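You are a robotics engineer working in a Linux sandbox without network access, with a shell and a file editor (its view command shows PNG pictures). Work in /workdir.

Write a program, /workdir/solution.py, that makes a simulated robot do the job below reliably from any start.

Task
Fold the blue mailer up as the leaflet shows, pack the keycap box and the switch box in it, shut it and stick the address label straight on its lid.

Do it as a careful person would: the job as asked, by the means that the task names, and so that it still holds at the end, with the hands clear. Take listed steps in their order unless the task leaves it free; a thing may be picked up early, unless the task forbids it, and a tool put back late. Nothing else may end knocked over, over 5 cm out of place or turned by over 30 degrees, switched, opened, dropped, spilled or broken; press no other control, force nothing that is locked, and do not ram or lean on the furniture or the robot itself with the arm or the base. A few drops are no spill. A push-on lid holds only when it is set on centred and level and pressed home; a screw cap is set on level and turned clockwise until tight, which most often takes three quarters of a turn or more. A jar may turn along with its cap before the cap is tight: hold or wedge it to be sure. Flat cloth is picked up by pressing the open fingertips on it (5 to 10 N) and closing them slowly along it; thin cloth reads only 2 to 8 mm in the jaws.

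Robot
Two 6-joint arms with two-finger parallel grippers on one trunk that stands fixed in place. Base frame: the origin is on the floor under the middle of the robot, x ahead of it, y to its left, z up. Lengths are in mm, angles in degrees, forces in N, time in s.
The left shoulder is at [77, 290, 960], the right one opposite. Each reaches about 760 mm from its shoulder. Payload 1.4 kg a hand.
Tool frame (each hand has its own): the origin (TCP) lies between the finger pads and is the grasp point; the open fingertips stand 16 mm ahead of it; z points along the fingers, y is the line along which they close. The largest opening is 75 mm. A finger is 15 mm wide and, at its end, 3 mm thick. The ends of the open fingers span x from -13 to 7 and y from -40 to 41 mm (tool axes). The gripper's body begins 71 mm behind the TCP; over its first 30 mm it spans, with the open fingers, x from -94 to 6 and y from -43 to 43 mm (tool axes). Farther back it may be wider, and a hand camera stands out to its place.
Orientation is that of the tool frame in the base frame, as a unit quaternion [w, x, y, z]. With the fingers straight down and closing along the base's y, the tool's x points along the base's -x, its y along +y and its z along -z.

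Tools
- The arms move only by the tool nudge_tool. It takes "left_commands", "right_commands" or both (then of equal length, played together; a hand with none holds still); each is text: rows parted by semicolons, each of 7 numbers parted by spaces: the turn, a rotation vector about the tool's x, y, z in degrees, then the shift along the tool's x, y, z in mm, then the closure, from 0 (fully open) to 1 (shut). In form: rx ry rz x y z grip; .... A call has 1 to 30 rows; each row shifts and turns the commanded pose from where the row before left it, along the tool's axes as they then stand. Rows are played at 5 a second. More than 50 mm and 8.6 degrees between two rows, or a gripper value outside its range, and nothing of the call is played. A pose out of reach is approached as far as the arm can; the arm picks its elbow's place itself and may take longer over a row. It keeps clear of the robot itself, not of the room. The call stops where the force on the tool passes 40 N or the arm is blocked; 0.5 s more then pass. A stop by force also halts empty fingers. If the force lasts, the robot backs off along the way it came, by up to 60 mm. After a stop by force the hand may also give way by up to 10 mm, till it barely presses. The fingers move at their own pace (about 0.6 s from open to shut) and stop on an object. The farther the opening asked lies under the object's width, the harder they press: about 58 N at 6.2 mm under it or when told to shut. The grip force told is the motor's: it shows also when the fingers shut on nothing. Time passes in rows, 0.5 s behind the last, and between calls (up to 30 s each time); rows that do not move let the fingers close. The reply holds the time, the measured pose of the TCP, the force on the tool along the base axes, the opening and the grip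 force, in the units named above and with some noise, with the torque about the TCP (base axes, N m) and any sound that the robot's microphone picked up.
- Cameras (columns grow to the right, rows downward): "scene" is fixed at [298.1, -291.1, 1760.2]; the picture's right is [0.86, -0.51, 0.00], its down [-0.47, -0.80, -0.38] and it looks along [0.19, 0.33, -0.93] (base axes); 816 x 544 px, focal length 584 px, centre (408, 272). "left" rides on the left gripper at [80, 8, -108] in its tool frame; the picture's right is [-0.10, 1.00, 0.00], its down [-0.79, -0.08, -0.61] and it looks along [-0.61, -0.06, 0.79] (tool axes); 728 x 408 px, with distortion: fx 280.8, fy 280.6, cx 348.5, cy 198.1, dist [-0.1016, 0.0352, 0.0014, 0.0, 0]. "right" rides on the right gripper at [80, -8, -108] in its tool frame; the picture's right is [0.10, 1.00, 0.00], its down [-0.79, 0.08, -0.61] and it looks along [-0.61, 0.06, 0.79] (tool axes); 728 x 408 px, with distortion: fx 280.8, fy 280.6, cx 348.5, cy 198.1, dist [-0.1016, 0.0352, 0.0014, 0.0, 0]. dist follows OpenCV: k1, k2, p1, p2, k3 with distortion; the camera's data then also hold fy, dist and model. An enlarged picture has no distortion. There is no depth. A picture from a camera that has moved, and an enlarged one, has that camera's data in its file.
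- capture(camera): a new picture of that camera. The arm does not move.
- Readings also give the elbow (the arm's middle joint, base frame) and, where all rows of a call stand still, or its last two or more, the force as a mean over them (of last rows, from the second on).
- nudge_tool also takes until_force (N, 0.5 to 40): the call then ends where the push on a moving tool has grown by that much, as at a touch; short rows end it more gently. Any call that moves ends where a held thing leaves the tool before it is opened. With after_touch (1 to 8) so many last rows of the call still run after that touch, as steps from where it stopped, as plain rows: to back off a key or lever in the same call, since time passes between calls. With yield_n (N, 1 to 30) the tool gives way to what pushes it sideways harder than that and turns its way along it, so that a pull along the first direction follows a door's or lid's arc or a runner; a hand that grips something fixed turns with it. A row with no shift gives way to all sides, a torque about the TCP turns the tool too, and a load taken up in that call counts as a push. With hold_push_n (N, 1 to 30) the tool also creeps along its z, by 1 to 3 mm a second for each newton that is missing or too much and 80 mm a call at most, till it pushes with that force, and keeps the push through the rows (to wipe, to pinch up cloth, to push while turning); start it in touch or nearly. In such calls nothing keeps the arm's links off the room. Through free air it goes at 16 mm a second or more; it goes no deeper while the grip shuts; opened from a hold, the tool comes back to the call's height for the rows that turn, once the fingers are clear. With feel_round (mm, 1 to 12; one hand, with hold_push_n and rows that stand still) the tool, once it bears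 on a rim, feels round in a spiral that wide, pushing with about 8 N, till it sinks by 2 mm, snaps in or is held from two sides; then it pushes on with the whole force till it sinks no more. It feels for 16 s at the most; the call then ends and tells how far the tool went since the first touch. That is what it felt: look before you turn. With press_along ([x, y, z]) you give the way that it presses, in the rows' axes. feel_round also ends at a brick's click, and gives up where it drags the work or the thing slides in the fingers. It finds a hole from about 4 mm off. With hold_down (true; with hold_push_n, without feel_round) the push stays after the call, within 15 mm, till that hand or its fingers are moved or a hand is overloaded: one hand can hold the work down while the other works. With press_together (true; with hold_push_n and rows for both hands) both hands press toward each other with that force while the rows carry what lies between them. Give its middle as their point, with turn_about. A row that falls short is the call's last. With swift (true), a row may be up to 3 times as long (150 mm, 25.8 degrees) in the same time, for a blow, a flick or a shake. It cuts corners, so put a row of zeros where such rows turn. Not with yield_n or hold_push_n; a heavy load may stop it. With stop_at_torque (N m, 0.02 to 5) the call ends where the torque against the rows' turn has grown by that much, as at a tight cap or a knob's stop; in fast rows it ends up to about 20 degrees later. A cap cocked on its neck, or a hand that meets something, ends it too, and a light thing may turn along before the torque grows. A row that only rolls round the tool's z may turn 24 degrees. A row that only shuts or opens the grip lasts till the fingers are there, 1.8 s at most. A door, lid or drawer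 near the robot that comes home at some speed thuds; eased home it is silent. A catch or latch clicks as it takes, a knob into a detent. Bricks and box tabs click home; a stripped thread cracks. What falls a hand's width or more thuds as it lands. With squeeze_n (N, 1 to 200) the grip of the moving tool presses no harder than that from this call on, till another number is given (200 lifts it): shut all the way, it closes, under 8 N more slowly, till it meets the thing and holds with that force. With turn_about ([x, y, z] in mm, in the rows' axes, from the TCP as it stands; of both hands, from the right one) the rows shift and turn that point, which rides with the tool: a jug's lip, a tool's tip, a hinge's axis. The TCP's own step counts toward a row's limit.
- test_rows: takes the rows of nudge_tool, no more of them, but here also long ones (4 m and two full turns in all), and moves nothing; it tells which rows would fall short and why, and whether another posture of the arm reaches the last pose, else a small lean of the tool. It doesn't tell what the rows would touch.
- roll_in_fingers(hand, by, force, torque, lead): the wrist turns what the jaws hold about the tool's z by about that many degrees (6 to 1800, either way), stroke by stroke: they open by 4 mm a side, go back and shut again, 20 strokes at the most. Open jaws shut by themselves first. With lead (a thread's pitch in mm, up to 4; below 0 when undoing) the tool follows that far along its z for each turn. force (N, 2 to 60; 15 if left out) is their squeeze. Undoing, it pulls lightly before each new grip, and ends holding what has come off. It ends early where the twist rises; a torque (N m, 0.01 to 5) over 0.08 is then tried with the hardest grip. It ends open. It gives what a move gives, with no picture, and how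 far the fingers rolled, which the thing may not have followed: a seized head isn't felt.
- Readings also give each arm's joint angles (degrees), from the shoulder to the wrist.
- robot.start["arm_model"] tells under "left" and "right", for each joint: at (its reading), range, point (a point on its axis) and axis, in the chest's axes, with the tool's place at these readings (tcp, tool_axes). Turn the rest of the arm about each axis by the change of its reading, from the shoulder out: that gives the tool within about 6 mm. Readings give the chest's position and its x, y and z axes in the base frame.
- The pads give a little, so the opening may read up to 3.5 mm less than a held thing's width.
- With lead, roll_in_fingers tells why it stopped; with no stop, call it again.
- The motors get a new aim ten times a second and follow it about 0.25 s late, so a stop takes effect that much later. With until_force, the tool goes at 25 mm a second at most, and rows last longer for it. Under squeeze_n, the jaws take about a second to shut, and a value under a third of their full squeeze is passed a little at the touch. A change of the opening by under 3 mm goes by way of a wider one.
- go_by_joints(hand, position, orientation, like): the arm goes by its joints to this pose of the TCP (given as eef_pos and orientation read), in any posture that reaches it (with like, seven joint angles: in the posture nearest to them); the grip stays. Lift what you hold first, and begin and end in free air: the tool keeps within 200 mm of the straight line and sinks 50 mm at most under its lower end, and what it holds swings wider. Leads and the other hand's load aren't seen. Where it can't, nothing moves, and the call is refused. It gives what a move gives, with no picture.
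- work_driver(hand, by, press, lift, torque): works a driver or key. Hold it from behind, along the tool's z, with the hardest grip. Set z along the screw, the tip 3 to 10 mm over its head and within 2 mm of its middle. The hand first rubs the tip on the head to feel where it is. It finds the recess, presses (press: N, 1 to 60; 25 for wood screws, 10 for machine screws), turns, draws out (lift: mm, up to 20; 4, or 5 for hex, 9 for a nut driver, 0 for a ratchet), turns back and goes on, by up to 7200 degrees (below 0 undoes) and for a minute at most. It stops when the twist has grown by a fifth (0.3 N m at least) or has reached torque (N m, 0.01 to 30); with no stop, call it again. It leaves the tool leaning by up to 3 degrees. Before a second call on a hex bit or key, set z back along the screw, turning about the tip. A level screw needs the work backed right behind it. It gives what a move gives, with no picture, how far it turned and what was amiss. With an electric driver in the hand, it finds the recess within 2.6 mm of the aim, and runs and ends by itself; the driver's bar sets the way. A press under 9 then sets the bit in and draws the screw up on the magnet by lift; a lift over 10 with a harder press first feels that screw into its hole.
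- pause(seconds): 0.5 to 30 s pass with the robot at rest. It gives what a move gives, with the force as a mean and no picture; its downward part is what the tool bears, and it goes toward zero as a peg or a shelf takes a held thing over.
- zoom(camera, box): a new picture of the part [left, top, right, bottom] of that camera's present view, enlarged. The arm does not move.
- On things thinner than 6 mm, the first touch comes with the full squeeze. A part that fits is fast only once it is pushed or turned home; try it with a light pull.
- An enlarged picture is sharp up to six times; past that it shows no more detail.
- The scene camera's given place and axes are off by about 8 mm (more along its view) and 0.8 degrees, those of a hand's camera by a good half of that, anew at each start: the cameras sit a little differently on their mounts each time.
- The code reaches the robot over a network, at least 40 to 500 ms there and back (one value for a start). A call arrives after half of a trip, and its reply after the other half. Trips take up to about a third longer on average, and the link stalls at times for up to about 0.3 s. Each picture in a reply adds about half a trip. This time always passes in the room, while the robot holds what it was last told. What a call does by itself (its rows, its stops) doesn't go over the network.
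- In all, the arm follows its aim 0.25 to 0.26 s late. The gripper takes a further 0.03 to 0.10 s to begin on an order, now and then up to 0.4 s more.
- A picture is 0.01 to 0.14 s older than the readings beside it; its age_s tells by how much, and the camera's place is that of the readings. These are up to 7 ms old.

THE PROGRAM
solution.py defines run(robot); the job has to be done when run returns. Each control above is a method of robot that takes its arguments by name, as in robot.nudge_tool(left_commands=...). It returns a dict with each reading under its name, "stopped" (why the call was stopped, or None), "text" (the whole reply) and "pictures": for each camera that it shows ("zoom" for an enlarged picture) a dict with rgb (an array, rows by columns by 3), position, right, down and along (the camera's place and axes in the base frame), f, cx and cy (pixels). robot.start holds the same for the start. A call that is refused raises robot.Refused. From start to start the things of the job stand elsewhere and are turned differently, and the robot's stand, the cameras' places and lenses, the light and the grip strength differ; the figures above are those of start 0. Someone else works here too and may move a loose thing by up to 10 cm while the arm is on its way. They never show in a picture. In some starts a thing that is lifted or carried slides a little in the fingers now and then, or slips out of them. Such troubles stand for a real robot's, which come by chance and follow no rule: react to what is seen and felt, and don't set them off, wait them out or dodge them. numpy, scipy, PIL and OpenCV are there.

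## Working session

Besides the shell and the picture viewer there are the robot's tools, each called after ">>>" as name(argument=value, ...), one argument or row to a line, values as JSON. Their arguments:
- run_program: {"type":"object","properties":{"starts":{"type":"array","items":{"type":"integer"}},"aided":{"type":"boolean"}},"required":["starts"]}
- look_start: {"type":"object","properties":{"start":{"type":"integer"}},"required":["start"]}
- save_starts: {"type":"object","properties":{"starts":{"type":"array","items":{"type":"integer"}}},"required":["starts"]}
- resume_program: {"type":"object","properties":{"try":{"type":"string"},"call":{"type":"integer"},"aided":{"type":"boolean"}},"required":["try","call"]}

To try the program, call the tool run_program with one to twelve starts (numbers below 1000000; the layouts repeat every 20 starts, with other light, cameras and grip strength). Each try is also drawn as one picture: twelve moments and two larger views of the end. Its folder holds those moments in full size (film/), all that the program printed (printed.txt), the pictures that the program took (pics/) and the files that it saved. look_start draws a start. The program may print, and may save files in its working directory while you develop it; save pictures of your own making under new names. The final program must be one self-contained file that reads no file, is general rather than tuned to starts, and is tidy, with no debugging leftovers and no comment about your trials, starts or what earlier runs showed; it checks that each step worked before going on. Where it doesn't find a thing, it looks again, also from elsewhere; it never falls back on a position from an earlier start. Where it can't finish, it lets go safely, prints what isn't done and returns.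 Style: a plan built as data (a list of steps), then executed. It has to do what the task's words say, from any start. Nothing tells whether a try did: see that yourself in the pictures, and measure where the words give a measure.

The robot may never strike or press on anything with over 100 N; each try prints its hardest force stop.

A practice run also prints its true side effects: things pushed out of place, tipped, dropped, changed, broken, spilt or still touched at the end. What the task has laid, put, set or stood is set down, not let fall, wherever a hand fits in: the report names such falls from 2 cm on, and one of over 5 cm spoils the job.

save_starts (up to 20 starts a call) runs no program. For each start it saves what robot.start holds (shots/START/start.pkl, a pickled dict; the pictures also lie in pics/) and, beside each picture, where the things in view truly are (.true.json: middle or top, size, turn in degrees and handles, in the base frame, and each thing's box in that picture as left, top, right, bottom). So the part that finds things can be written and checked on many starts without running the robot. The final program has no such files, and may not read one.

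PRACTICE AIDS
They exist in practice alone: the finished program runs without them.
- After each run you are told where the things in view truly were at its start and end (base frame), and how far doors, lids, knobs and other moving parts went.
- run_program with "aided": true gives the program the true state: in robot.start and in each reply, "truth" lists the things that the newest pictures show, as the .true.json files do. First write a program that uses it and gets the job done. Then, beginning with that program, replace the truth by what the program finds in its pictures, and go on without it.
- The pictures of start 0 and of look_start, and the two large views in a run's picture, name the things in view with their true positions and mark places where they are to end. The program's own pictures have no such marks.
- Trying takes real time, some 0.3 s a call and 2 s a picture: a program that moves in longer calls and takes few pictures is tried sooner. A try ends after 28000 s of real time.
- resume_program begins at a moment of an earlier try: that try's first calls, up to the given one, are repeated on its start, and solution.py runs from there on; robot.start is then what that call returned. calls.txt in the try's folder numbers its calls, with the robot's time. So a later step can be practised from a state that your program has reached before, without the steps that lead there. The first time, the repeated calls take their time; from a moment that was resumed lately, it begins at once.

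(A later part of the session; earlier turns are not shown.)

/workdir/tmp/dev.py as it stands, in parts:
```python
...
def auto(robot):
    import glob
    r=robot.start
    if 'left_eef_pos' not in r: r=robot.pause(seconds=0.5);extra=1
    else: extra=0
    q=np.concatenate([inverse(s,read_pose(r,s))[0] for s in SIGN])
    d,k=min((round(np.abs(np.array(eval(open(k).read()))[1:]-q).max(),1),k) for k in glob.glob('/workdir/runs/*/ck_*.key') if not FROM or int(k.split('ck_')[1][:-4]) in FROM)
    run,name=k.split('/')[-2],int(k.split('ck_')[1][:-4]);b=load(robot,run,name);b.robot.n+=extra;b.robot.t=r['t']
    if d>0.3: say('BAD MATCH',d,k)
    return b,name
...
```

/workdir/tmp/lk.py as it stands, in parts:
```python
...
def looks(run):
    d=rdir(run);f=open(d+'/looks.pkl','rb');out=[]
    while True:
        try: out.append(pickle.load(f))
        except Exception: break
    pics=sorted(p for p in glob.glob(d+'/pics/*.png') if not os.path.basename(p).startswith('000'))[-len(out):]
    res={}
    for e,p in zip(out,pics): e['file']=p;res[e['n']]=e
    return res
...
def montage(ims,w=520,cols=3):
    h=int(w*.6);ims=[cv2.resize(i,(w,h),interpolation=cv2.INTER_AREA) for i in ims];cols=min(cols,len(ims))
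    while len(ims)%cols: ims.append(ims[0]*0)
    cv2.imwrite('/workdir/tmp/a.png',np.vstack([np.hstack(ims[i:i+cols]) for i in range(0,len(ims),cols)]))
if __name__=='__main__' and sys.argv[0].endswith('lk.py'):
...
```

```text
truly, at the end (base frame, mm): blue mailer middle [388.0, 73.0, 741.0], turned -55.0 degrees; address label middle [399.0, 58.0, 798.0], turned -54.0 degrees; green plug middle [347.0, 338.0, 748.0], turned 90.0 degrees; yellow plug middle [395.0, 338.0, 748.0], turned 90.0 degrees; red plug middle [443.0, 314.0, 748.0], turned 90.0 degrees; blue plug middle [491.0, 314.0, 748.0], turned 90.0 degrees; blue mailer left wall top middle [344.0, 136.0, 799.0], turned to 83.8 degrees (shut 90.0, open 0.0); blue mailer left outer wall middle [342.0, 138.0, 770.0], turned to 89.5 degrees (shut 90.0, open 0.0); blue mailer left lid wing middle [349.0, 130.0, 776.0], turned to 88.9 degrees (shut 90.0, open 0.0); blue mailer left inner wall middle [346.0, 133.0, 772.0], turned to 95.4 degrees (shut 90.0, open 0.0); blue mailer left front ear middle [320.0, 119.0, 769.0], turned to 89.4 degrees (shut 90.0, open 0.0); blue mailer lid middle [389.0, 73.0, 796.0], turned to 91.4 degrees (shut 90.0, open 0.0); blue mailer back wall middle [429.0, 102.0, 770.0], turned to 91.3 degrees (shut 90.0, open 0.0); label feeder middle [633.0, -296.0, 777.0], turned -96.0 degrees; chip heat sink middle [595.0, -545.0, 748.0], turned -90.0 degrees; blue mailer tuck flap middle [349.0, 45.0, 769.0], turned to 88.2 degrees (shut 90.0, open 0.0)
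truly, parts that move: blue mailer left front ear turns from 90 (shut) to 0 (open) degrees: -0 at the start, -25.6 to 163.1 on the way, 89.4 at the end; blue mailer left inner wall turns from 90 (shut) to 0 (open) degrees: -0 at the start, -0 to 109.8 on the way, 95.4 at the end; blue mailer left wall top turns from 90 (shut) to 0 (open) degrees: -0 at the start, -0.1 to 97.6 on the way, 83.8 at the end; blue mailer right front ear turns from 90 (shut) to 0 (open) degrees: -0 at the start, -25.6 to 164.5 on the way, 89.4 at the end; blue mailer left outer wall turns from 90 (shut) to 0 (open) degrees: -0 at the start, -0 to 90.8 on the way, 89.5 at the end; blue mailer front wall turns from 90 (shut) to 0 (open) degrees: 0 at the start, 0 to 145.6 on the way, 89.1 at the end; blue mailer right outer wall turns from 90 (shut) to 0 (open) degrees: -0 at the start, -0.1 to 90.4 on the way, 89.6 at the end; blue mailer right wall top turns from 90 (shut) to 0 (open) degrees: -0 at the start, -0.1 to 97.7 on the way, 82.3 at the end
Done: the mailer is folded, packed, shut and labelled.

start 106: the program ran to its end; ended at 649 s after 317 calls; force stops 0; side effects: none; picture: runs/135_start106/film.png
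truly, at the start (base frame, mm): blue mailer middle [301.0, 111.0, 741.0], turned -69.0 degrees; keycap box middle [584.0, 268.0, 748.0], turned 54.0 degrees; blue mailer inside top [305.0, 112.0, 743.0], turned -69.0 degrees; switch box middle [441.0, -108.0, 748.0], turned -34.0 degrees; address label middle [535.0, -73.0, 815.0], turned -88.0 degrees; blue mailer left back ear middle [337.0, 231.0, 741.0], turned to 0.0 degrees (shut 90.0, open 0.0); blue mailer left outer wall middle [261.0, 212.0, 741.0], turned to -0.0 degrees (shut 90.0, open 0.0); blue mailer left wall top middle [250.0, 242.0, 741.0], turned to -0.0 degrees (shut 90.0, open 0.0); blue mailer back wall middle [375.0, 140.0, 741.0], turned to -0.0 degrees (shut 90.0, open 0.0); blue mailer left lid wing middle [414.0, 251.0, 741.0], turned to 0.0 degrees (shut 90.0, open 0.0); blue mailer left inner wall middle [238.0, 271.0, 741.0], turned to -0.0 degrees (shut 90.0, open 0.0); blue mailer lid middle [447.0, 168.0, 741.0], turned to -0.0 degrees (shut 90.0, open 0.0); blue mailer left front ear middle [193.0, 175.0, 741.0], turned to -0.0 degrees (shut 90.0, open 0.0); blue mailer front wall middle [228.0, 82.0, 741.0], turned to 0.0 degrees (shut 90.0, open 0.0); blue mailer tuck flap middle [515.0, 194.0, 741.0], turned to -0.0 degrees (shut 90.0, open 0.0); blue mailer right back ear middle [409.0, 47.0, 741.0], turned to 0.0 degrees (shut 90.0, open 0.0)
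truly, at the end (base frame, mm): blue mailer middle [397.0, 161.0, 742.0], turned -92.0 degrees; keycap box middle [584.0, 268.0, 748.0], turned 54.0 degrees; blue mailer inside top [401.0, 161.0, 743.0], turned -92.0 degrees; switch box middle [441.0, -108.0, 748.0], turned -34.0 degrees; address label middle [535.0, -73.0, 815.0], turned -88.0 degrees; blue mailer left lid wing middle [456.0, 249.0, 844.0], turned to 0.4 degrees (shut 90.0, open 0.0); blue mailer tuck flap middle [436.0, 160.0, 915.0], turned to 4.3 degrees (shut 90.0, open 0.0); blue mailer left front ear middle [344.0, 261.0, 768.0], turned to -7.0 degrees (shut 90.0, open 0.0); blue mailer left inner wall middle [402.0, 332.0, 742.0], turned to -0.1 degrees (shut 90.0, open 0.0); red plug middle [343.0, 514.0, 748.0], turned 90.0 degrees; blue mailer left wall top middle [401.0, 302.0, 742.0], turned to -0.1 degrees (shut 90.0, open 0.0); blue plug middle [391.0, 514.0, 748.0], turned 90.0 degrees; yellow plug middle [295.0, 538.0, 748.0], turned 90.0 degrees; green plug middle [247.0, 538.0, 748.0], turned 90.0 degrees; blue mailer left outer wall middle [400.0, 270.0, 742.0], turned to 0.1 degrees (shut 90.0, open 0.0); processor middle [495.0, -415.0, 757.0], turned -90.0 degrees
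truly, parts that move: blue mailer left back ear turns from 90 (shut) to 0 (open) degrees: 0 at the start, 0 to 0.6 on the way, 0.5 at the end; blue mailer left outer wall turns from 90 (shut) to 0 (open) degrees: -0 at the start, -0 to 0.3 on the way, 0.1 at the end; blue mailer left wall top turns from 90 (shut) to 0 (open) degrees: -0 at the start, -0.1 to -0 on the way, -0.1 at the end; blue mailer back wall turns from 90 (shut) to 0 (open) degrees: -0 at the start, -0.1 to 126.5 on the way, 73.3 at the end; blue mailer left lid wing turns from 90 (shut) to 0 (open) degrees: 0 at the start, 0 to 0.5 on the way, 0.4 at the end; blue mailer left inner wall turns from 90 (shut) to 0 (open) degrees: -0 at the start, -0.1 to -0 on the way, -0.1 at the end; blue mailer lid turns from 90 (shut) to 0 (open) degrees: -0 at the start, -0.1 to 58.6 on the way, 29.1 at the end; blue mailer left front ear turns from 90 (shut) to 0 (open) degrees: -0 at the start, -21.1 to -0 on the way, -7 at the end
Could not raise the back wall: the back wall leans out.
Could not raise the back wall: the back wall leans out.
Could not raise the back wall: the mailer can't be made out.
Could not raise the back wall: the mailer can't be made out.
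Could not raise the back wall: the mailer can't be made out.
Could not raise the back wall: the back wall leans out.
Could not raise the back wall: the mailer can't be made out.
Could not raise the back wall: the mailer can't be made out.
Could not raise the back wall: the mailer can't be made out.
Could not raise the back wall: the back wall leans out.
Not done: raise the back wall; fold the left ears in; fold the right ears in; fold the left side; fold the right side; pack the keycap box; pack the switch box; fold the tuck flap over; fold the right wing in; fold the left wing in; shut the lid; take the label; lay the label on the lid; press the label on; see the label lie straight.

start 107: the program ran to its end; ended at 974 s after 543 calls; force stops 0; side effects: none; picture: runs/135_start107/film.png
truly, at the start (base frame, mm): blue mailer middle [344.0, 116.0, 741.0], turned -94.0 degrees; keycap box middle [550.0, 369.0, 748.0], turned 58.0 degrees; blue mailer inside top [348.0, 115.0, 743.0], turned -94.0 degrees; switch box middle [297.0, -141.0, 748.0], turned 44.0 degrees; address label middle [437.0, -99.0, 815.0], turned -118.0 degrees; blue mailer right inner wall middle [333.0, -56.0, 741.0], turned to -0.0 degrees (shut 90.0, open 0.0); blue mailer left front ear middle [273.0, 219.0, 741.0], turned to -0.0 degrees (shut 90.0, open 0.0); blue mailer right wall top middle [335.0, -25.0, 741.0], turned to -0.0 degrees (shut 90.0, open 0.0); blue mailer right front ear middle [261.0, 22.0, 741.0], turned to -0.0 degrees (shut 90.0, open 0.0); blue mailer front wall middle [266.0, 121.0, 741.0], turned to 0.0 degrees (shut 90.0, open 0.0); blue mailer left outer wall middle [351.0, 224.0, 741.0], turned to -0.0 degrees (shut 90.0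, open 0.0); blue mailer right outer wall middle [337.0, 7.0, 741.0], turned to -0.0 degrees (shut 90.0, open 0.0); blue mailer left wall top middle [353.0, 256.0, 741.0], turned to -0.0 degrees (shut 90.0, open 0.0); blue mailer left inner wall middle [355.0, 287.0, 741.0], turned to -0.0 degrees (shut 90.0, open 0.0); blue mailer left back ear middle [428.0, 209.0, 741.0], turned to 0.0 degrees (shut 90.0, open 0.0); blue mailer back wall middle [423.0, 111.0, 741.0], turned to -0.0 degrees (shut 90.0, open 0.0)
truly, at the end (base frame, mm): blue mailer middle [398.0, 70.0, 741.0], turned -61.0 degrees; address label middle [403.0, 55.0, 798.0], turned -61.0 degrees; red plug middle [293.0, 464.0, 748.0], turned 90.0 degrees; blue plug middle [341.0, 464.0, 748.0], turned 90.0 degrees; chip heat sink middle [445.0, -395.0, 748.0], turned -90.0 degrees; processor middle [445.0, -465.0, 757.0], turned -90.0 degrees; processor rest middle [445.0, -465.0, 747.0], turned -90.0 degrees; processor cooler middle [555.0, -465.0, 761.0], turned -90.0 degrees; cooler fan middle [555.0, -375.0, 747.0], turned -90.0 degrees; label feeder middle [475.0, -119.0, 777.0], turned -118.0 degrees; blue mailer left wall top middle [361.0, 138.0, 799.0], turned to 79.1 degrees (shut 90.0, open 0.0); beeper middle [625.0, -375.0, 746.0], turned -90.0 degrees; mainboard test rig middle [530.0, -630.0, 765.0], turned -90.0 degrees; blue mailer left outer wall middle [360.0, 140.0, 770.0], turned to 89.6 degrees (shut 90.0, open 0.0); blue mailer left inner wall middle [363.0, 134.0, 772.0], turned to 100.0 degrees (shut 90.0, open 0.0); blue mailer left lid wing middle [367.0, 130.0, 776.0], turned to 94.1 degrees (shut 90.0, open 0.0)
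truly, parts that move: blue mailer right inner wall turns from 90 (shut) to 0 (open) degrees: -0 at the start, -0 to 112.1 on the way, 96.7 at the end; blue mailer left front ear turns from 90 (shut) to 0 (open) degrees: -0 at the start, -12.7 to 162.5 on the way, 89.4 at the end; blue mailer right wall top turns from 90 (shut) to 0 (open) degrees: -0 at the start, -0 to 87.9 on the way, 82.5 at the end; blue mailer right front ear turns from 90 (shut) to 0 (open) degrees: -0 at the start, -12.7 to 163.5 on the way, 89.4 at the end; blue mailer front wall turns from 90 (shut) to 0 (open) degrees: 0 at the start, 0 to 140.9 on the way, 89 at the end; blue mailer left outer wall turns from 90 (shut) to 0 (open) degrees: -0 at the start, -0 to 92 on the way, 89.6 at the end; blue mailer right outer wall turns from 90 (shut) to 0 (open) degrees: -0 at the start, -1.3 to 90.6 on the way, 89.6 at the end; blue mailer left wall top turns from 90 (shut) to 0 (open) degrees: -0 at the start, -0 to 87.9 on the way, 79.1 at the end
Done: the mailer is folded, packed, shut and labelled.

start 108: the program ran to its end; ended at 1269 s after 707 calls; force stops 1, the hardest at 40 N; side effects: none; picture: runs/135_start108/film.png
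truly, at the start (base frame, mm): blue mailer middle [345.0, 106.0, 741.0], turned -128.0 degrees; keycap box middle [542.0, 237.0, 748.0], turned 1.0 degrees; blue mailer inside top [348.0, 104.0, 743.0], turned -128.0 degrees; switch box middle [242.0, -207.0, 748.0], turned -69.0 degrees; address label middle [375.0, -178.0, 815.0], turned -120.0 degrees; blue mailer left front ear middle [345.0, 232.0, 741.0], turned to -0.0 degrees (shut 90.0, open 0.0); blue mailer left outer wall middle [412.0, 192.0, 741.0], turned to -0.0 degrees (shut 90.0, open 0.0); blue mailer left wall top middle [432.0, 217.0, 741.0], turned to -0.0 degrees (shut 90.0, open 0.0); blue mailer left inner wall middle [451.0, 241.0, 741.0], turned to -0.0 degrees (shut 90.0, open 0.0); blue mailer front wall middle [283.0, 154.0, 741.0], turned to 0.0 degrees (shut 90.0, open 0.0); label feeder middle [413.0, -200.0, 777.0], turned -120.0 degrees; blue mailer left back ear middle [467.0, 136.0, 741.0], turned to 0.0 degrees (shut 90.0, open 0.0); blue mailer right inner wall middle [240.0, -29.0, 741.0], turned to -0.0 degrees (shut 90.0, open 0.0); blue mailer right back ear middle [346.0, -20.0, 741.0], turned to 0.0 degrees (shut 90.0, open 0.0); blue mailer back wall middle [408.0, 57.0, 741.0], turned to -0.0 degrees (shut 90.0, open 0.0); blue mailer right lid wing middle [414.0, -61.0, 741.0], turned to 0.0 degrees (shut 90.0, open 0.0)
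truly, at the end (base frame, mm): blue mailer middle [386.0, 95.0, 741.0], turned -56.0 degrees; address label middle [399.0, 84.0, 806.0], turned -55.0 degrees; red plug middle [293.0, 414.0, 748.0], turned 90.0 degrees; blue plug middle [341.0, 414.0, 748.0], turned 90.0 degrees; yellow plug middle [245.0, 438.0, 748.0], turned 90.0 degrees; green plug middle [197.0, 438.0, 748.0], turned 90.0 degrees; chip heat sink middle [445.0, -445.0, 748.0], turned -90.0 degrees; processor middle [445.0, -515.0, 757.0], turned -90.0 degrees; label feeder middle [413.0, -200.0, 777.0], turned -120.0 degrees; blue mailer left wall top middle [343.0, 159.0, 799.0], turned to 82.3 degrees (shut 90.0, open 0.0); processor rest middle [445.0, -515.0, 747.0], turned -90.0 degrees; blue mailer left lid wing middle [346.0, 150.0, 784.0], turned to 93.0 degrees (shut 90.0, open 0.0); blue mailer left outer wall middle [341.0, 162.0, 770.0], turned to 89.6 degrees (shut 90.0, open 0.0); blue mailer left inner wall middle [345.0, 156.0, 772.0], turned to 96.9 degrees (shut 90.0, open 0.0); blue mailer left front ear middle [319.0, 143.0, 769.0], turned to 89.4 degrees (shut 90.0, open 0.0); cooler fan middle [555.0, -425.0, 747.0], turned -90.0 degrees
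truly, parts that move: blue mailer left front ear turns from 90 (shut) to 0 (open) degrees: -0 at the start, -33.5 to 163.8 on the way, 89.4 at the end; blue mailer left outer wall turns from 90 (shut) to 0 (open) degrees: -0 at the start, -0 to 91.1 on the way, 89.6 at the end; blue mailer left wall top turns from 90 (shut) to 0 (open) degrees: -0 at the start, -0 to 84.3 on the way, 82.3 at the end; blue mailer left inner wall turns from 90 (shut) to 0 (open) degrees: -0 at the start, -0 to 109.9 on the way, 96.9 at the end; blue mailer front wall turns from 90 (shut) to 0 (open) degrees: 0 at the start, 0 to 148.3 on the way, 89.9 at the end; blue mailer left back ear turns from 90 (shut) to 0 (open) degrees: 0 at the start, -0.8 to 156.7 on the way, 89.4 at the end; blue mailer right inner wall turns from 90 (shut) to 0 (open) degrees: -0 at the start, -0 to 112.3 on the way, 89.8 at the end; blue mailer right back ear turns from 90 (shut) to 0 (open) degrees: 0 at the start, -6.6 to 149.5 on the way, 89.4 at the end
Could not raise the front wall: the right arm was stopped (stopped in row 8 (right hand): the force on the tool passed its limit at 40 N (the readings are from after the stop); the commanded pose is now the measured one).
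Could not lift the lid: there is no room on the table for this.
Could not lift the lid: there is no room on the table for this.
Could not lift the lid: there is no room on the table for this.
Could not fold the right ears in: an ear sprang back.
Could not fold the right wing in: the flap caught on something.
Could not shut the lid: the lid isn't shut.
Could not shut the lid: the lid isn't shut.
Done: the mailer is folded, packed, shut and labelled.

start 109: the program ran to its end; ended at 1088 s after 576 calls; force stops 0; side effects: none; picture: runs/135_start109/film.png
truly, at the start (base frame, mm): blue mailer middle [317.0, 11.0, 741.0], turned -77.0 degrees; keycap box middle [559.0, 189.0, 748.0], turned 117.0 degrees; blue mailer inside top [321.0, 12.0, 743.0], turned -77.0 degrees; switch box middle [251.0, -333.0, 748.0], turned 101.0 degrees; address label middle [383.0, -243.0, 815.0], turned -101.0 degrees; blue mailer right inner wall middle [355.0, -157.0, 741.0], turned to -0.0 degrees (shut 90.0, open 0.0); blue mailer right wall top middle [348.0, -127.0, 741.0], turned to -0.0 degrees (shut 90.0, open 0.0); blue mailer right front ear middle [264.0, -103.0, 741.0], turned to -0.0 degrees (shut 90.0, open 0.0); blue mailer right outer wall middle [341.0, -96.0, 741.0], turned to -0.0 degrees (shut 90.0, open 0.0); label feeder middle [425.0, -252.0, 777.0], turned -101.0 degrees; blue mailer front wall middle [241.0, -7.0, 741.0], turned to 0.0 degrees (shut 90.0, open 0.0); blue mailer left front ear middle [220.0, 90.0, 741.0], turned to -0.0 degrees (shut 90.0, open 0.0); blue mailer left outer wall middle [293.0, 117.0, 741.0], turned to -0.0 degrees (shut 90.0, open 0.0); blue mailer left wall top middle [286.0, 148.0, 741.0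], turned to -0.0 degrees (shut 90.0, open 0.0); blue mailer right back ear middle [415.0, -69.0, 741.0], turned to 0.0 degrees (shut 90.0, open 0.0); blue mailer back wall middle [395.0, 28.0, 741.0], turned to -0.0 degrees (shut 90.0, open 0.0)
truly, at the end (base frame, mm): blue mailer middle [449.0, 91.0, 741.0], turned -64.0 degrees; address label middle [455.0, 74.0, 798.0], turned -63.0 degrees; red plug middle [293.0, 314.0, 748.0], turned 90.0 degrees; yellow plug middle [245.0, 338.0, 748.0], turned 90.0 degrees; blue plug middle [341.0, 314.0, 748.0], turned 90.0 degrees; green plug middle [197.0, 338.0, 748.0], turned 90.0 degrees; chip heat sink middle [445.0, -545.0, 748.0], turned -90.0 degrees; blue mailer left wall top middle [415.0, 160.0, 799.0], turned to 85.5 degrees (shut 90.0, open 0.0); processor middle [445.0, -615.0, 757.0], turned -90.0 degrees; processor rest middle [445.0, -615.0, 747.0], turned -90.0 degrees; label feeder middle [425.0, -252.0, 777.0], turned -101.0 degrees; blue mailer left outer wall middle [413.0, 163.0, 770.0], turned to 89.5 degrees (shut 90.0, open 0.0); blue mailer left front ear middle [387.0, 146.0, 770.0], turned to 89.5 degrees (shut 90.0, open 0.0); blue mailer left inner wall middle [416.0, 157.0, 771.0], turned to 93.8 degrees (shut 90.0, open 0.0); blue mailer left lid wing middle [420.0, 152.0, 776.0], turned to 93.5 degrees (shut 90.0, open 0.0); cooler fan middle [555.0, -525.0, 747.0], turned -90.0 degrees
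truly, parts that move: blue mailer right inner wall turns from 90 (shut) to 0 (open) degrees: -0 at the start, -0 to 110 on the way, 89.4 at the end; blue mailer right wall top turns from 90 (shut) to 0 (open) degrees: -0 at the start, -0 to 97.6 on the way, 89.8 at the end; blue mailer right front ear turns from 90 (shut) to 0 (open) degrees: -0 at the start, -19.9 to 164.8 on the way, 89.6 at the end; blue mailer right outer wall turns from 90 (shut) to 0 (open) degrees: -0 at the start, -0 to 90.4 on the way, 89.5 at the end; blue mailer front wall turns from 90 (shut) to 0 (open) degrees: 0 at the start, 0 to 143.5 on the way, 84.6 at the end; blue mailer left front ear turns from 90 (shut) to 0 (open) degrees: -0 at the start, -19.9 to 163.7 on the way, 89.5 at the end; blue mailer left outer wall turns from 90 (shut) to 0 (open) degrees: -0 at the start, -2 to 91.1 on the way, 89.5 at the end; blue mailer left wall top turns from 90 (shut) to 0 (open) degrees: -0 at the start, -0 to 89.1 on the way, 85.5 at the end
Could not pack the keycap box: the keycap box isn't where it was.
Done: the mailer is folded, packed, shut and labelled.

start 110: the program ran to its end; ended at 925 s after 510 calls; force stops 1, the hardest at 40 N; side effects: none; picture: runs/135_start110/film.png
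truly, at the start (base frame, mm): blue mailer middle [302.0, 50.0, 741.0], turned -88.0 degrees; keycap box middle [575.0, 260.0, 748.0], turned -105.0 degrees; blue mailer inside top [306.0, 50.0, 743.0], turned -88.0 degrees; switch box middle [386.0, -183.0, 748.0], turned -41.0 degrees; address label middle [466.0, -133.0, 815.0], turned -86.0 degrees; blue mailer right inner wall middle [307.0, -121.0, 741.0], turned to -0.0 degrees (shut 90.0, open 0.0); blue mailer right wall top middle [306.0, -90.0, 741.0], turned to -0.0 degrees (shut 90.0, open 0.0); blue mailer left back ear middle [377.0, 151.0, 741.0], turned to 0.0 degrees (shut 90.0, open 0.0); blue mailer left wall top middle [298.0, 191.0, 741.0], turned to -0.0 degrees (shut 90.0, open 0.0); blue mailer left outer wall middle [299.0, 159.0, 741.0], turned to -0.0 degrees (shut 90.0, open 0.0); blue mailer right outer wall middle [305.0, -59.0, 741.0], turned to -0.0 degrees (shut 90.0, open 0.0); blue mailer left inner wall middle [297.0, 222.0, 741.0], turned to -0.0 degrees (shut 90.0, open 0.0); blue mailer right back ear middle [383.0, -46.0, 741.0], turned to 0.0 degrees (shut 90.0, open 0.0); blue mailer right front ear middle [228.0, -51.0, 741.0], turned to -0.0 degrees (shut 90.0, open 0.0); blue mailer left lid wing middle [456.0, 145.0, 741.0], turned to 0.0 degrees (shut 90.0, open 0.0); blue mailer left front ear middle [222.0, 147.0, 741.0], turned to -0.0 degrees (shut 90.0, open 0.0)
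truly, at the end (base frame, mm): blue mailer middle [419.0, 78.0, 741.0], turned -61.0 degrees; address label middle [427.0, 62.0, 798.0], turned -61.0 degrees; red plug middle [343.0, 464.0, 748.0], turned 90.0 degrees; yellow plug middle [295.0, 488.0, 748.0], turned 90.0 degrees; blue plug middle [391.0, 464.0, 748.0], turned 90.0 degrees; green plug middle [247.0, 488.0, 748.0], turned 90.0 degrees; processor middle [495.0, -465.0, 757.0], turned -90.0 degrees; chip heat sink middle [495.0, -395.0, 748.0], turned -90.0 degrees; processor rest middle [495.0, -465.0, 747.0], turned -90.0 degrees; blue mailer left wall top middle [382.0, 146.0, 799.0], turned to 83.4 degrees (shut 90.0, open 0.0); blue mailer left outer wall middle [380.0, 149.0, 770.0], turned to 89.5 degrees (shut 90.0, open 0.0); blue mailer left inner wall middle [384.0, 142.0, 772.0], turned to 95.8 degrees (shut 90.0, open 0.0); blue mailer left lid wing middle [387.0, 138.0, 776.0], turned to 94.9 degrees (shut 90.0, open 0.0); blue mailer left front ear middle [356.0, 132.0, 769.0], turned to 89.5 degrees (shut 90.0, open 0.0); blue mailer lid middle [419.0, 78.0, 796.0], turned to 91.4 degrees (shut 90.0, open 0.0); processor cooler middle [605.0, -465.0, 761.0], turned -90.0 degrees
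truly, parts that move: blue mailer right inner wall turns from 90 (shut) to 0 (open) degrees: -0 at the start, -0 to 112.1 on the way, 94.1 at the end; blue mailer right wall top turns from 90 (shut) to 0 (open) degrees: -0 at the start, -0 to 91 on the way, 85.1 at the end; blue mailer left back ear turns from 90 (shut) to 0 (open) degrees: 0 at the start, -0.9 to 161.6 on the way, 89.4 at the end; blue mailer left wall top turns from 90 (shut) to 0 (open) degrees: -0 at the start, -0 to 90.6 on the way, 83.4 at the end; blue mailer left outer wall turns from 90 (shut) to 0 (open) degrees: -0 at the start, -0 to 91.9 on the way, 89.5 at the end; blue mailer right outer wall turns from 90 (shut) to 0 (open) degrees: -0 at the start, -0.1 to 90.5 on the way, 89.5 at the end; blue mailer left inner wall turns from 90 (shut) to 0 (open) degrees: -0 at the start, -0 to 110 on the way, 95.8 at the end; blue mailer right back ear turns from 90 (shut) to 0 (open) degrees: 0 at the start, -4.8 to 156.1 on the way, 89.4 at the end
Done: the mailer is folded, packed, shut and labelled.

start 111: the program ran to its end; ended at 920 s after 531 calls; force stops 0; side effects: none; picture: runs/135_start111/film.png
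truly, at the start (base frame, mm): blue mailer middle [367.0, 11.0, 741.0], turned -82.0 degrees; keycap box middle [489.0, 293.0, 748.0], turned -103.0 degrees; blue mailer inside top [371.0, 11.0, 743.0], turned -82.0 degrees; switch box middle [364.0, -211.0, 750.0], turned 130.0 degrees; address label middle [470.0, -178.0, 815.0], turned -93.0 degrees; blue mailer left front ear middle [278.0, 99.0, 741.0], turned to -0.0 degrees (shut 90.0, open 0.0); blue mailer right front ear middle [304.0, -98.0, 741.0], turned to -0.0 degrees (shut 90.0, open 0.0); blue mailer front wall middle [290.0, 0.0, 741.0], turned to 0.0 degrees (shut 90.0, open 0.0); blue mailer right inner wall middle [390.0, -160.0, 741.0], turned to -0.0 degrees (shut 90.0, open 0.0); blue mailer right wall top middle [386.0, -129.0, 742.0], turned to -0.0 degrees (shut 90.0, open 0.0); blue mailer left outer wall middle [353.0, 119.0, 741.0], turned to -0.0 degrees (shut 90.0, open 0.0); blue mailer left wall top middle [349.0, 150.0, 741.0], turned to 0.0 degrees (shut 90.0, open 0.0); blue mailer right outer wall middle [382.0, -97.0, 742.0], turned to 0.0 degrees (shut 90.0, open 0.0); blue mailer left inner wall middle [345.0, 181.0, 741.0], turned to 0.0 degrees (shut 90.0, open 0.0); blue mailer left back ear middle [431.0, 119.0, 741.0], turned to 0.0 degrees (shut 90.0, open 0.0); label feeder middle [513.0, -180.0, 777.0], turned -93.0 degrees
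truly, at the end (base frame, mm): blue mailer middle [437.0, 54.0, 741.0], turned -69.0 degrees; address label middle [444.0, 38.0, 798.0], turned -69.0 degrees; red plug middle [343.0, 414.0, 748.0], turned 90.0 degrees; yellow plug middle [295.0, 438.0, 748.0], turned 90.0 degrees; blue plug middle [391.0, 414.0, 748.0], turned 90.0 degrees; green plug middle [247.0, 438.0, 748.0], turned 90.0 degrees; processor middle [495.0, -515.0, 757.0], turned -90.0 degrees; blue mailer left wall top middle [410.0, 126.0, 799.0], turned to 86.7 degrees (shut 90.0, open 0.0); chip heat sink middle [495.0, -445.0, 748.0], turned -90.0 degrees; processor rest middle [495.0, -515.0, 747.0], turned -90.0 degrees; blue mailer left outer wall middle [409.0, 129.0, 770.0], turned to 89.5 degrees (shut 90.0, open 0.0); blue mailer left inner wall middle [411.0, 122.0, 771.0], turned to 92.5 degrees (shut 90.0, open 0.0); blue mailer left front ear middle [381.0, 115.0, 770.0], turned to 89.5 degrees (shut 90.0, open 0.0); blue mailer left lid wing middle [414.0, 117.0, 776.0], turned to 94.5 degrees (shut 90.0, open 0.0); blue mailer lid middle [438.0, 54.0, 796.0], turned to 91.3 degrees (shut 90.0, open 0.0); processor cooler middle [605.0, -515.0, 761.0], turned -90.0 degrees
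truly, parts that move: blue mailer left front ear turns from 90 (shut) to 0 (open) degrees: -0 at the start, -24 to 161.3 on the way, 89.5 at the end; blue mailer right front ear turns from 90 (shut) to 0 (open) degrees: -0 at the start, -24 to 163.2 on the way, 89.5 at the end; blue mailer front wall turns from 90 (shut) to 0 (open) degrees: 0 at the start, 0 to 145.1 on the way, 86 at the end; blue mailer right inner wall turns from 90 (shut) to 0 (open) degrees: -0 at the start, -0 to 110.3 on the way, 94.7 at the end; blue mailer right wall top turns from 90 (shut) to 0 (open) degrees: -0 at the start, -0.1 to 95.9 on the way, 84.5 at the end; blue mailer left outer wall turns from 90 (shut) to 0 (open) degrees: -0 at the start, -0 to 90.8 on the way, 89.5 at the end; blue mailer left wall top turns from 90 (shut) to 0 (open) degrees: 0 at the start, 0 to 87.5 on the way, 86.7 at the end; blue mailer right outer wall turns from 90 (shut) to 0 (open) degrees: 0 at the start, -0.6 to 90.5 on the way, 89.5 at the end
Could not fold the left wing in: the flap caught on something.
Done: the mailer is folded, packed, shut and labelled.
```

```bash
cd /workdir && cat > tmp/mt.py <<'EOF'
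import cv2,numpy as np,sys,glob,os
# usage: mt.py cols width run:spec ... ; spec = index in pics (neg ok), a-b range, or f<i> film
C,W=int(sys.argv[1]),int(sys.argv[2]);H=int(W*.62);ims=[]
for a in sys.argv[3:]:
    r,sp=a.split(':');d='/workdir/runs/'+r.replace('_','_start')
    P=sorted(glob.glob(d+'/pics/*.png'),key=lambda f:int(os.path.basename(f).split('_')[0]));F=sorted(glob.glob(d+'/film/*.png'))
    for s in sp.split(','):
        fs=[F[int(s[1:])]] if s[0]=='f' else P[int(s.split('~')[0]):int(s.split('~')[1]) or None] if '~' in s else [f for f in P if int(os.path.basename(f).split('_')[0])==int(s[1:])] if s[0]=='n' else [P[int(s)]]
        for f in fs:
            i=cv2.resize(cv2.imread(f),(W,H),interpolation=cv2.INTER_AREA);cv2.putText(i,r[4:]+' '+os.path.basename(f)[:-4],(4,16),0,.55,(0,0,255),2);ims.append(i)
ims+=[ims[0]*0]*(-len(ims)%C)
cv2.imwrite('/workdir/tmp/a.png',np.vstack([np.hstack(ims[i:i+C]) for i in range(0,len(ims),C)]))
EOF
python3 tmp/mt.py 4 400 135_108:-24~0
```

```text
(no output)
```

View /workdir/tmp/a.png

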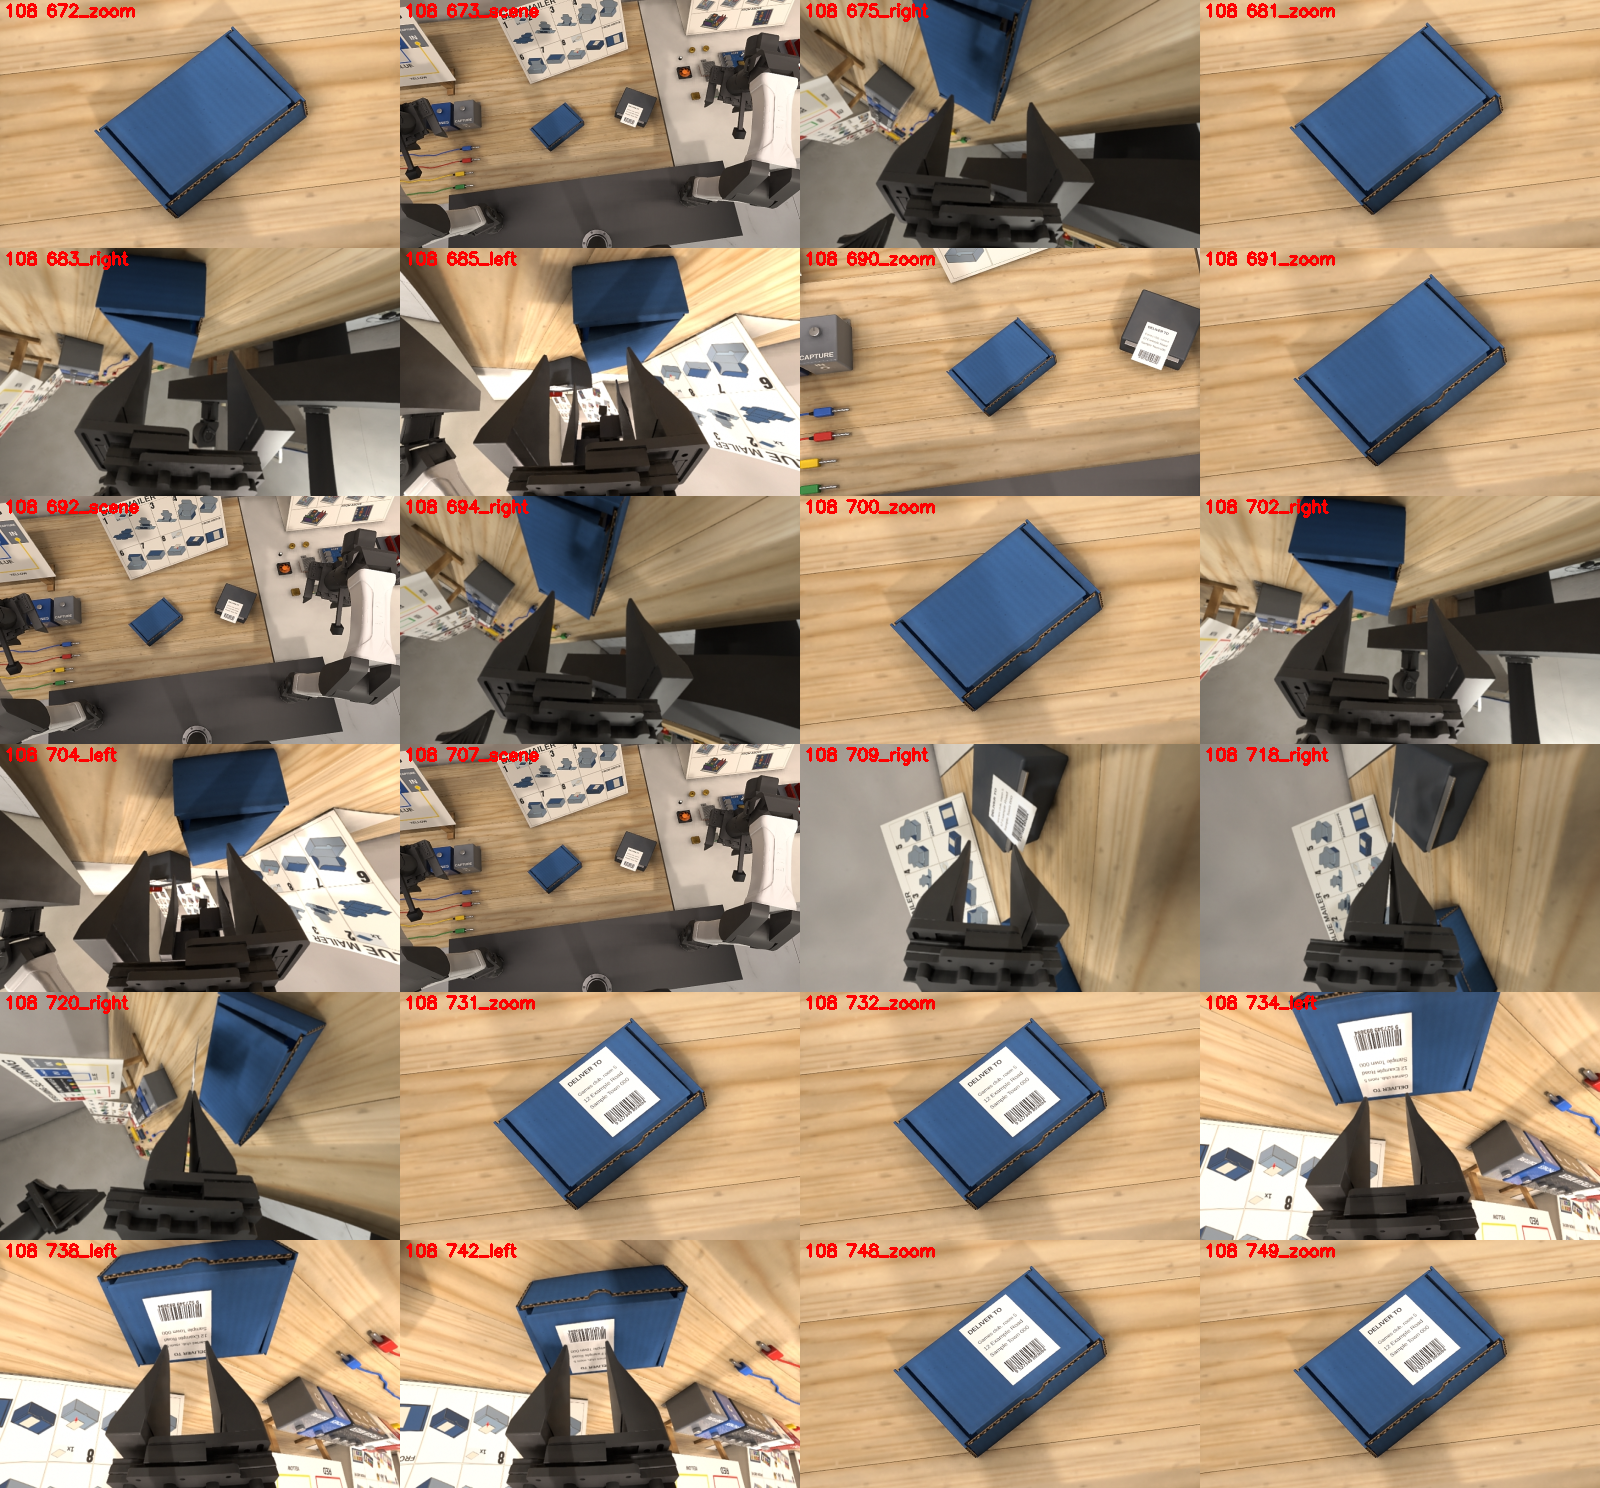

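```bash
cd /workdir && python3 tmp/mt.py 5 330 135_108:-68~-28
```

```text
(no output)
```

View /workdir/tmp/a.png

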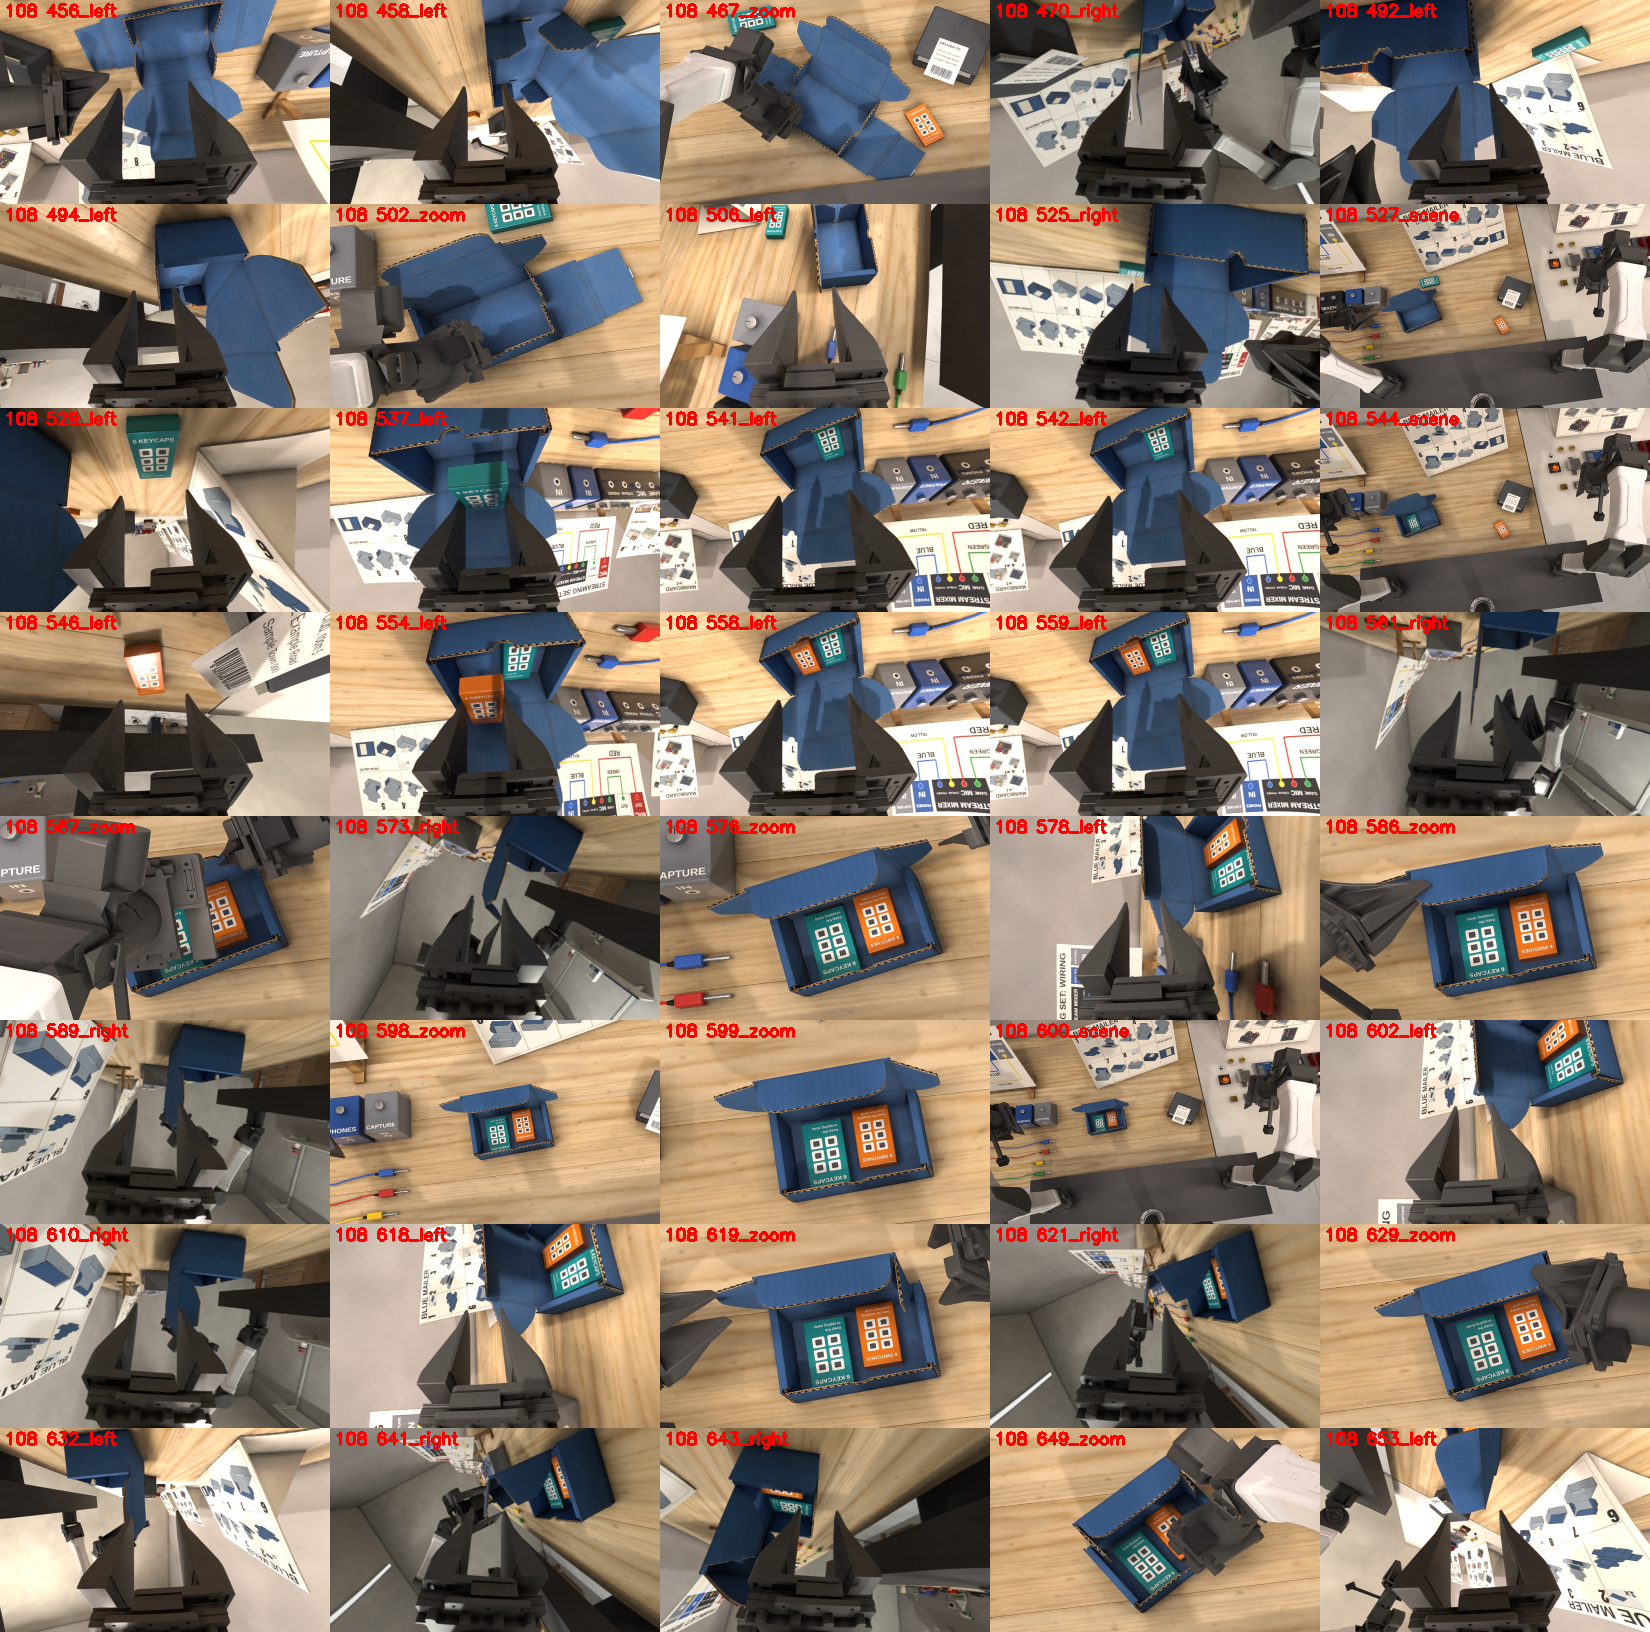

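```bash
cd /workdir && cat tmp/lib.py | cut -c1-220 | head -30; grep -n -A3 "^def \|^BOXES" src/find.py | grep -v '^--' | grep "def \|BOXES\|\"\"\"" | cut -c1-200; sed -n '/^def find_box/,/^def find_label/p' src/find.py; grep -n -A8 "^class View" src/vision.py | cut -c1-160; python3 tmp/mt.py 4 400 135_102:-56~-48,-4~0 135_106:f5,f6,-50~-44
```

```text
import pickle,sys,glob,os,time
for _f in open('/workdir/src/ORDER').read().split():
    exec(compile(open(f'/workdir/src/{_f}').read(),f'/workdir/src/{_f}','exec'))
np.set_printoptions(suppress=True,linewidth=200,precision=1)
def overlay(view,T,angles,name=None,k=1):
    im=cv2.resize(np.ascontiguousarray(view.rgb[...,::-1]).astype(np.uint8),None,fx=k,fy=k)
    for n,P in panel_poses(angles).items():
        p=(view.project(apply(T@P,[(x,y,0) for x,y in PANELS[n][3]]))+.5)*k-.5
        cv2.polylines(im,[np.round(p*8).astype(np.int32)],True,(0,255,255),1,cv2.LINE_AA,shift=3)
    if name: cv2.imwrite(name,im)
    return im
5:BOXES = {"keycap box": ((46, 86, 17), is_teal), "switch box": ((42, 76, 17), is_orange)}
13:def standing(site, height=CARD / 2):
14-    """The level pose over the table at a site (x, y and yaw), or at each of a stack of sites."""
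19:def site_of(T):
23:def rectangle(width, depth, y=0.0, z=0.0):
27:def cuboid(size):
28-    """The corners of a box that hangs below its frame's origin."""
32:def plan_view(view, T, half, cell):
33-    """The picture redrawn on the xy plane of a pose in the camera (rows along y, columns along x), and where it is open."""
41:def white_balance(view):
42-    """The gains that give the table its standard colour in a camera's pictures."""
48:def search(view, camera, guess, evidence, shapes, span, turns, cell, rim, ground=None):
49-    """Slide and turn a thing in the plane of a guessed pose till it best matches the picture.
80:def refine(view, camera, guess, evidence, shapes):
84:def find_mailer(view, camera, guess, angles, span, turns):
89:def find_box(view, camera, guess, name, span):
90-    """The pose of a box's top and the match."""
91-    size, coloured = BOXES[name]
103:def shine(rgb):
107:def find_label(view, camera, guess, span, turns, on_feeder=False):
108-    """The pose of the label and the match."""
109-    def paper(rgb):
117:def range_label(view, camera, label):
118-    """The pose of the label, moved along the line of sight till it has its size in the picture."""
124:def find_fingertip(view, near, up):
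125-    """The pixel of a dark fingertip's apex in front of blue card, near a guess; None if it isn't plain."""
def find_box(view, camera, guess, name, span):
    """The pose of a box's top and the match."""
    size, coloured = BOXES[name]

    def evidence(rgb):
        mask = coloured(rgb).astype(np.uint8)
        for contour in cv2.findContours(mask, cv2.RETR_EXTERNAL, cv2.CHAIN_APPROX_SIMPLE)[0]:
            cv2.fillConvexPoly(mask, cv2.convexHull(contour), 1)
        return 2.0 * mask - 1

    rough = search(view, camera, guess, evidence, [cuboid(size)], span, np.arange(-90, 90, 7.5), 3.0, 9)[0]
    return refine(view, camera, rough, evidence, [cuboid(size)])


def shine(rgb):
    return np.log(cv2.morphologyEx(rgb.min(-1), cv2.MORPH_CLOSE, np.ones((7, 7))) / WOOD[2] + 0.5) - 0.5


def find_label(view, camera, guess, span, turns, on_feeder=False):
8:class View:
9-    """A picture with its lens; points are given in the camera's own frame."""
10-
11-    def __init__(self, name, picture, q=None, gain=1.0):
12-        self.name, self.q = name, q
13-        self.rgb = (np.asarray(picture["rgb"]) * gain).astype(np.float32)
14-        self.told = pose(Rotation.from_matrix(np.c_[picture["right"], picture["down"], picture["along"]]).as_matrix(),
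15-                         picture["position"])
16-        self.focal = np.array([picture["f"], picture.get("fy", picture["f"])])
```

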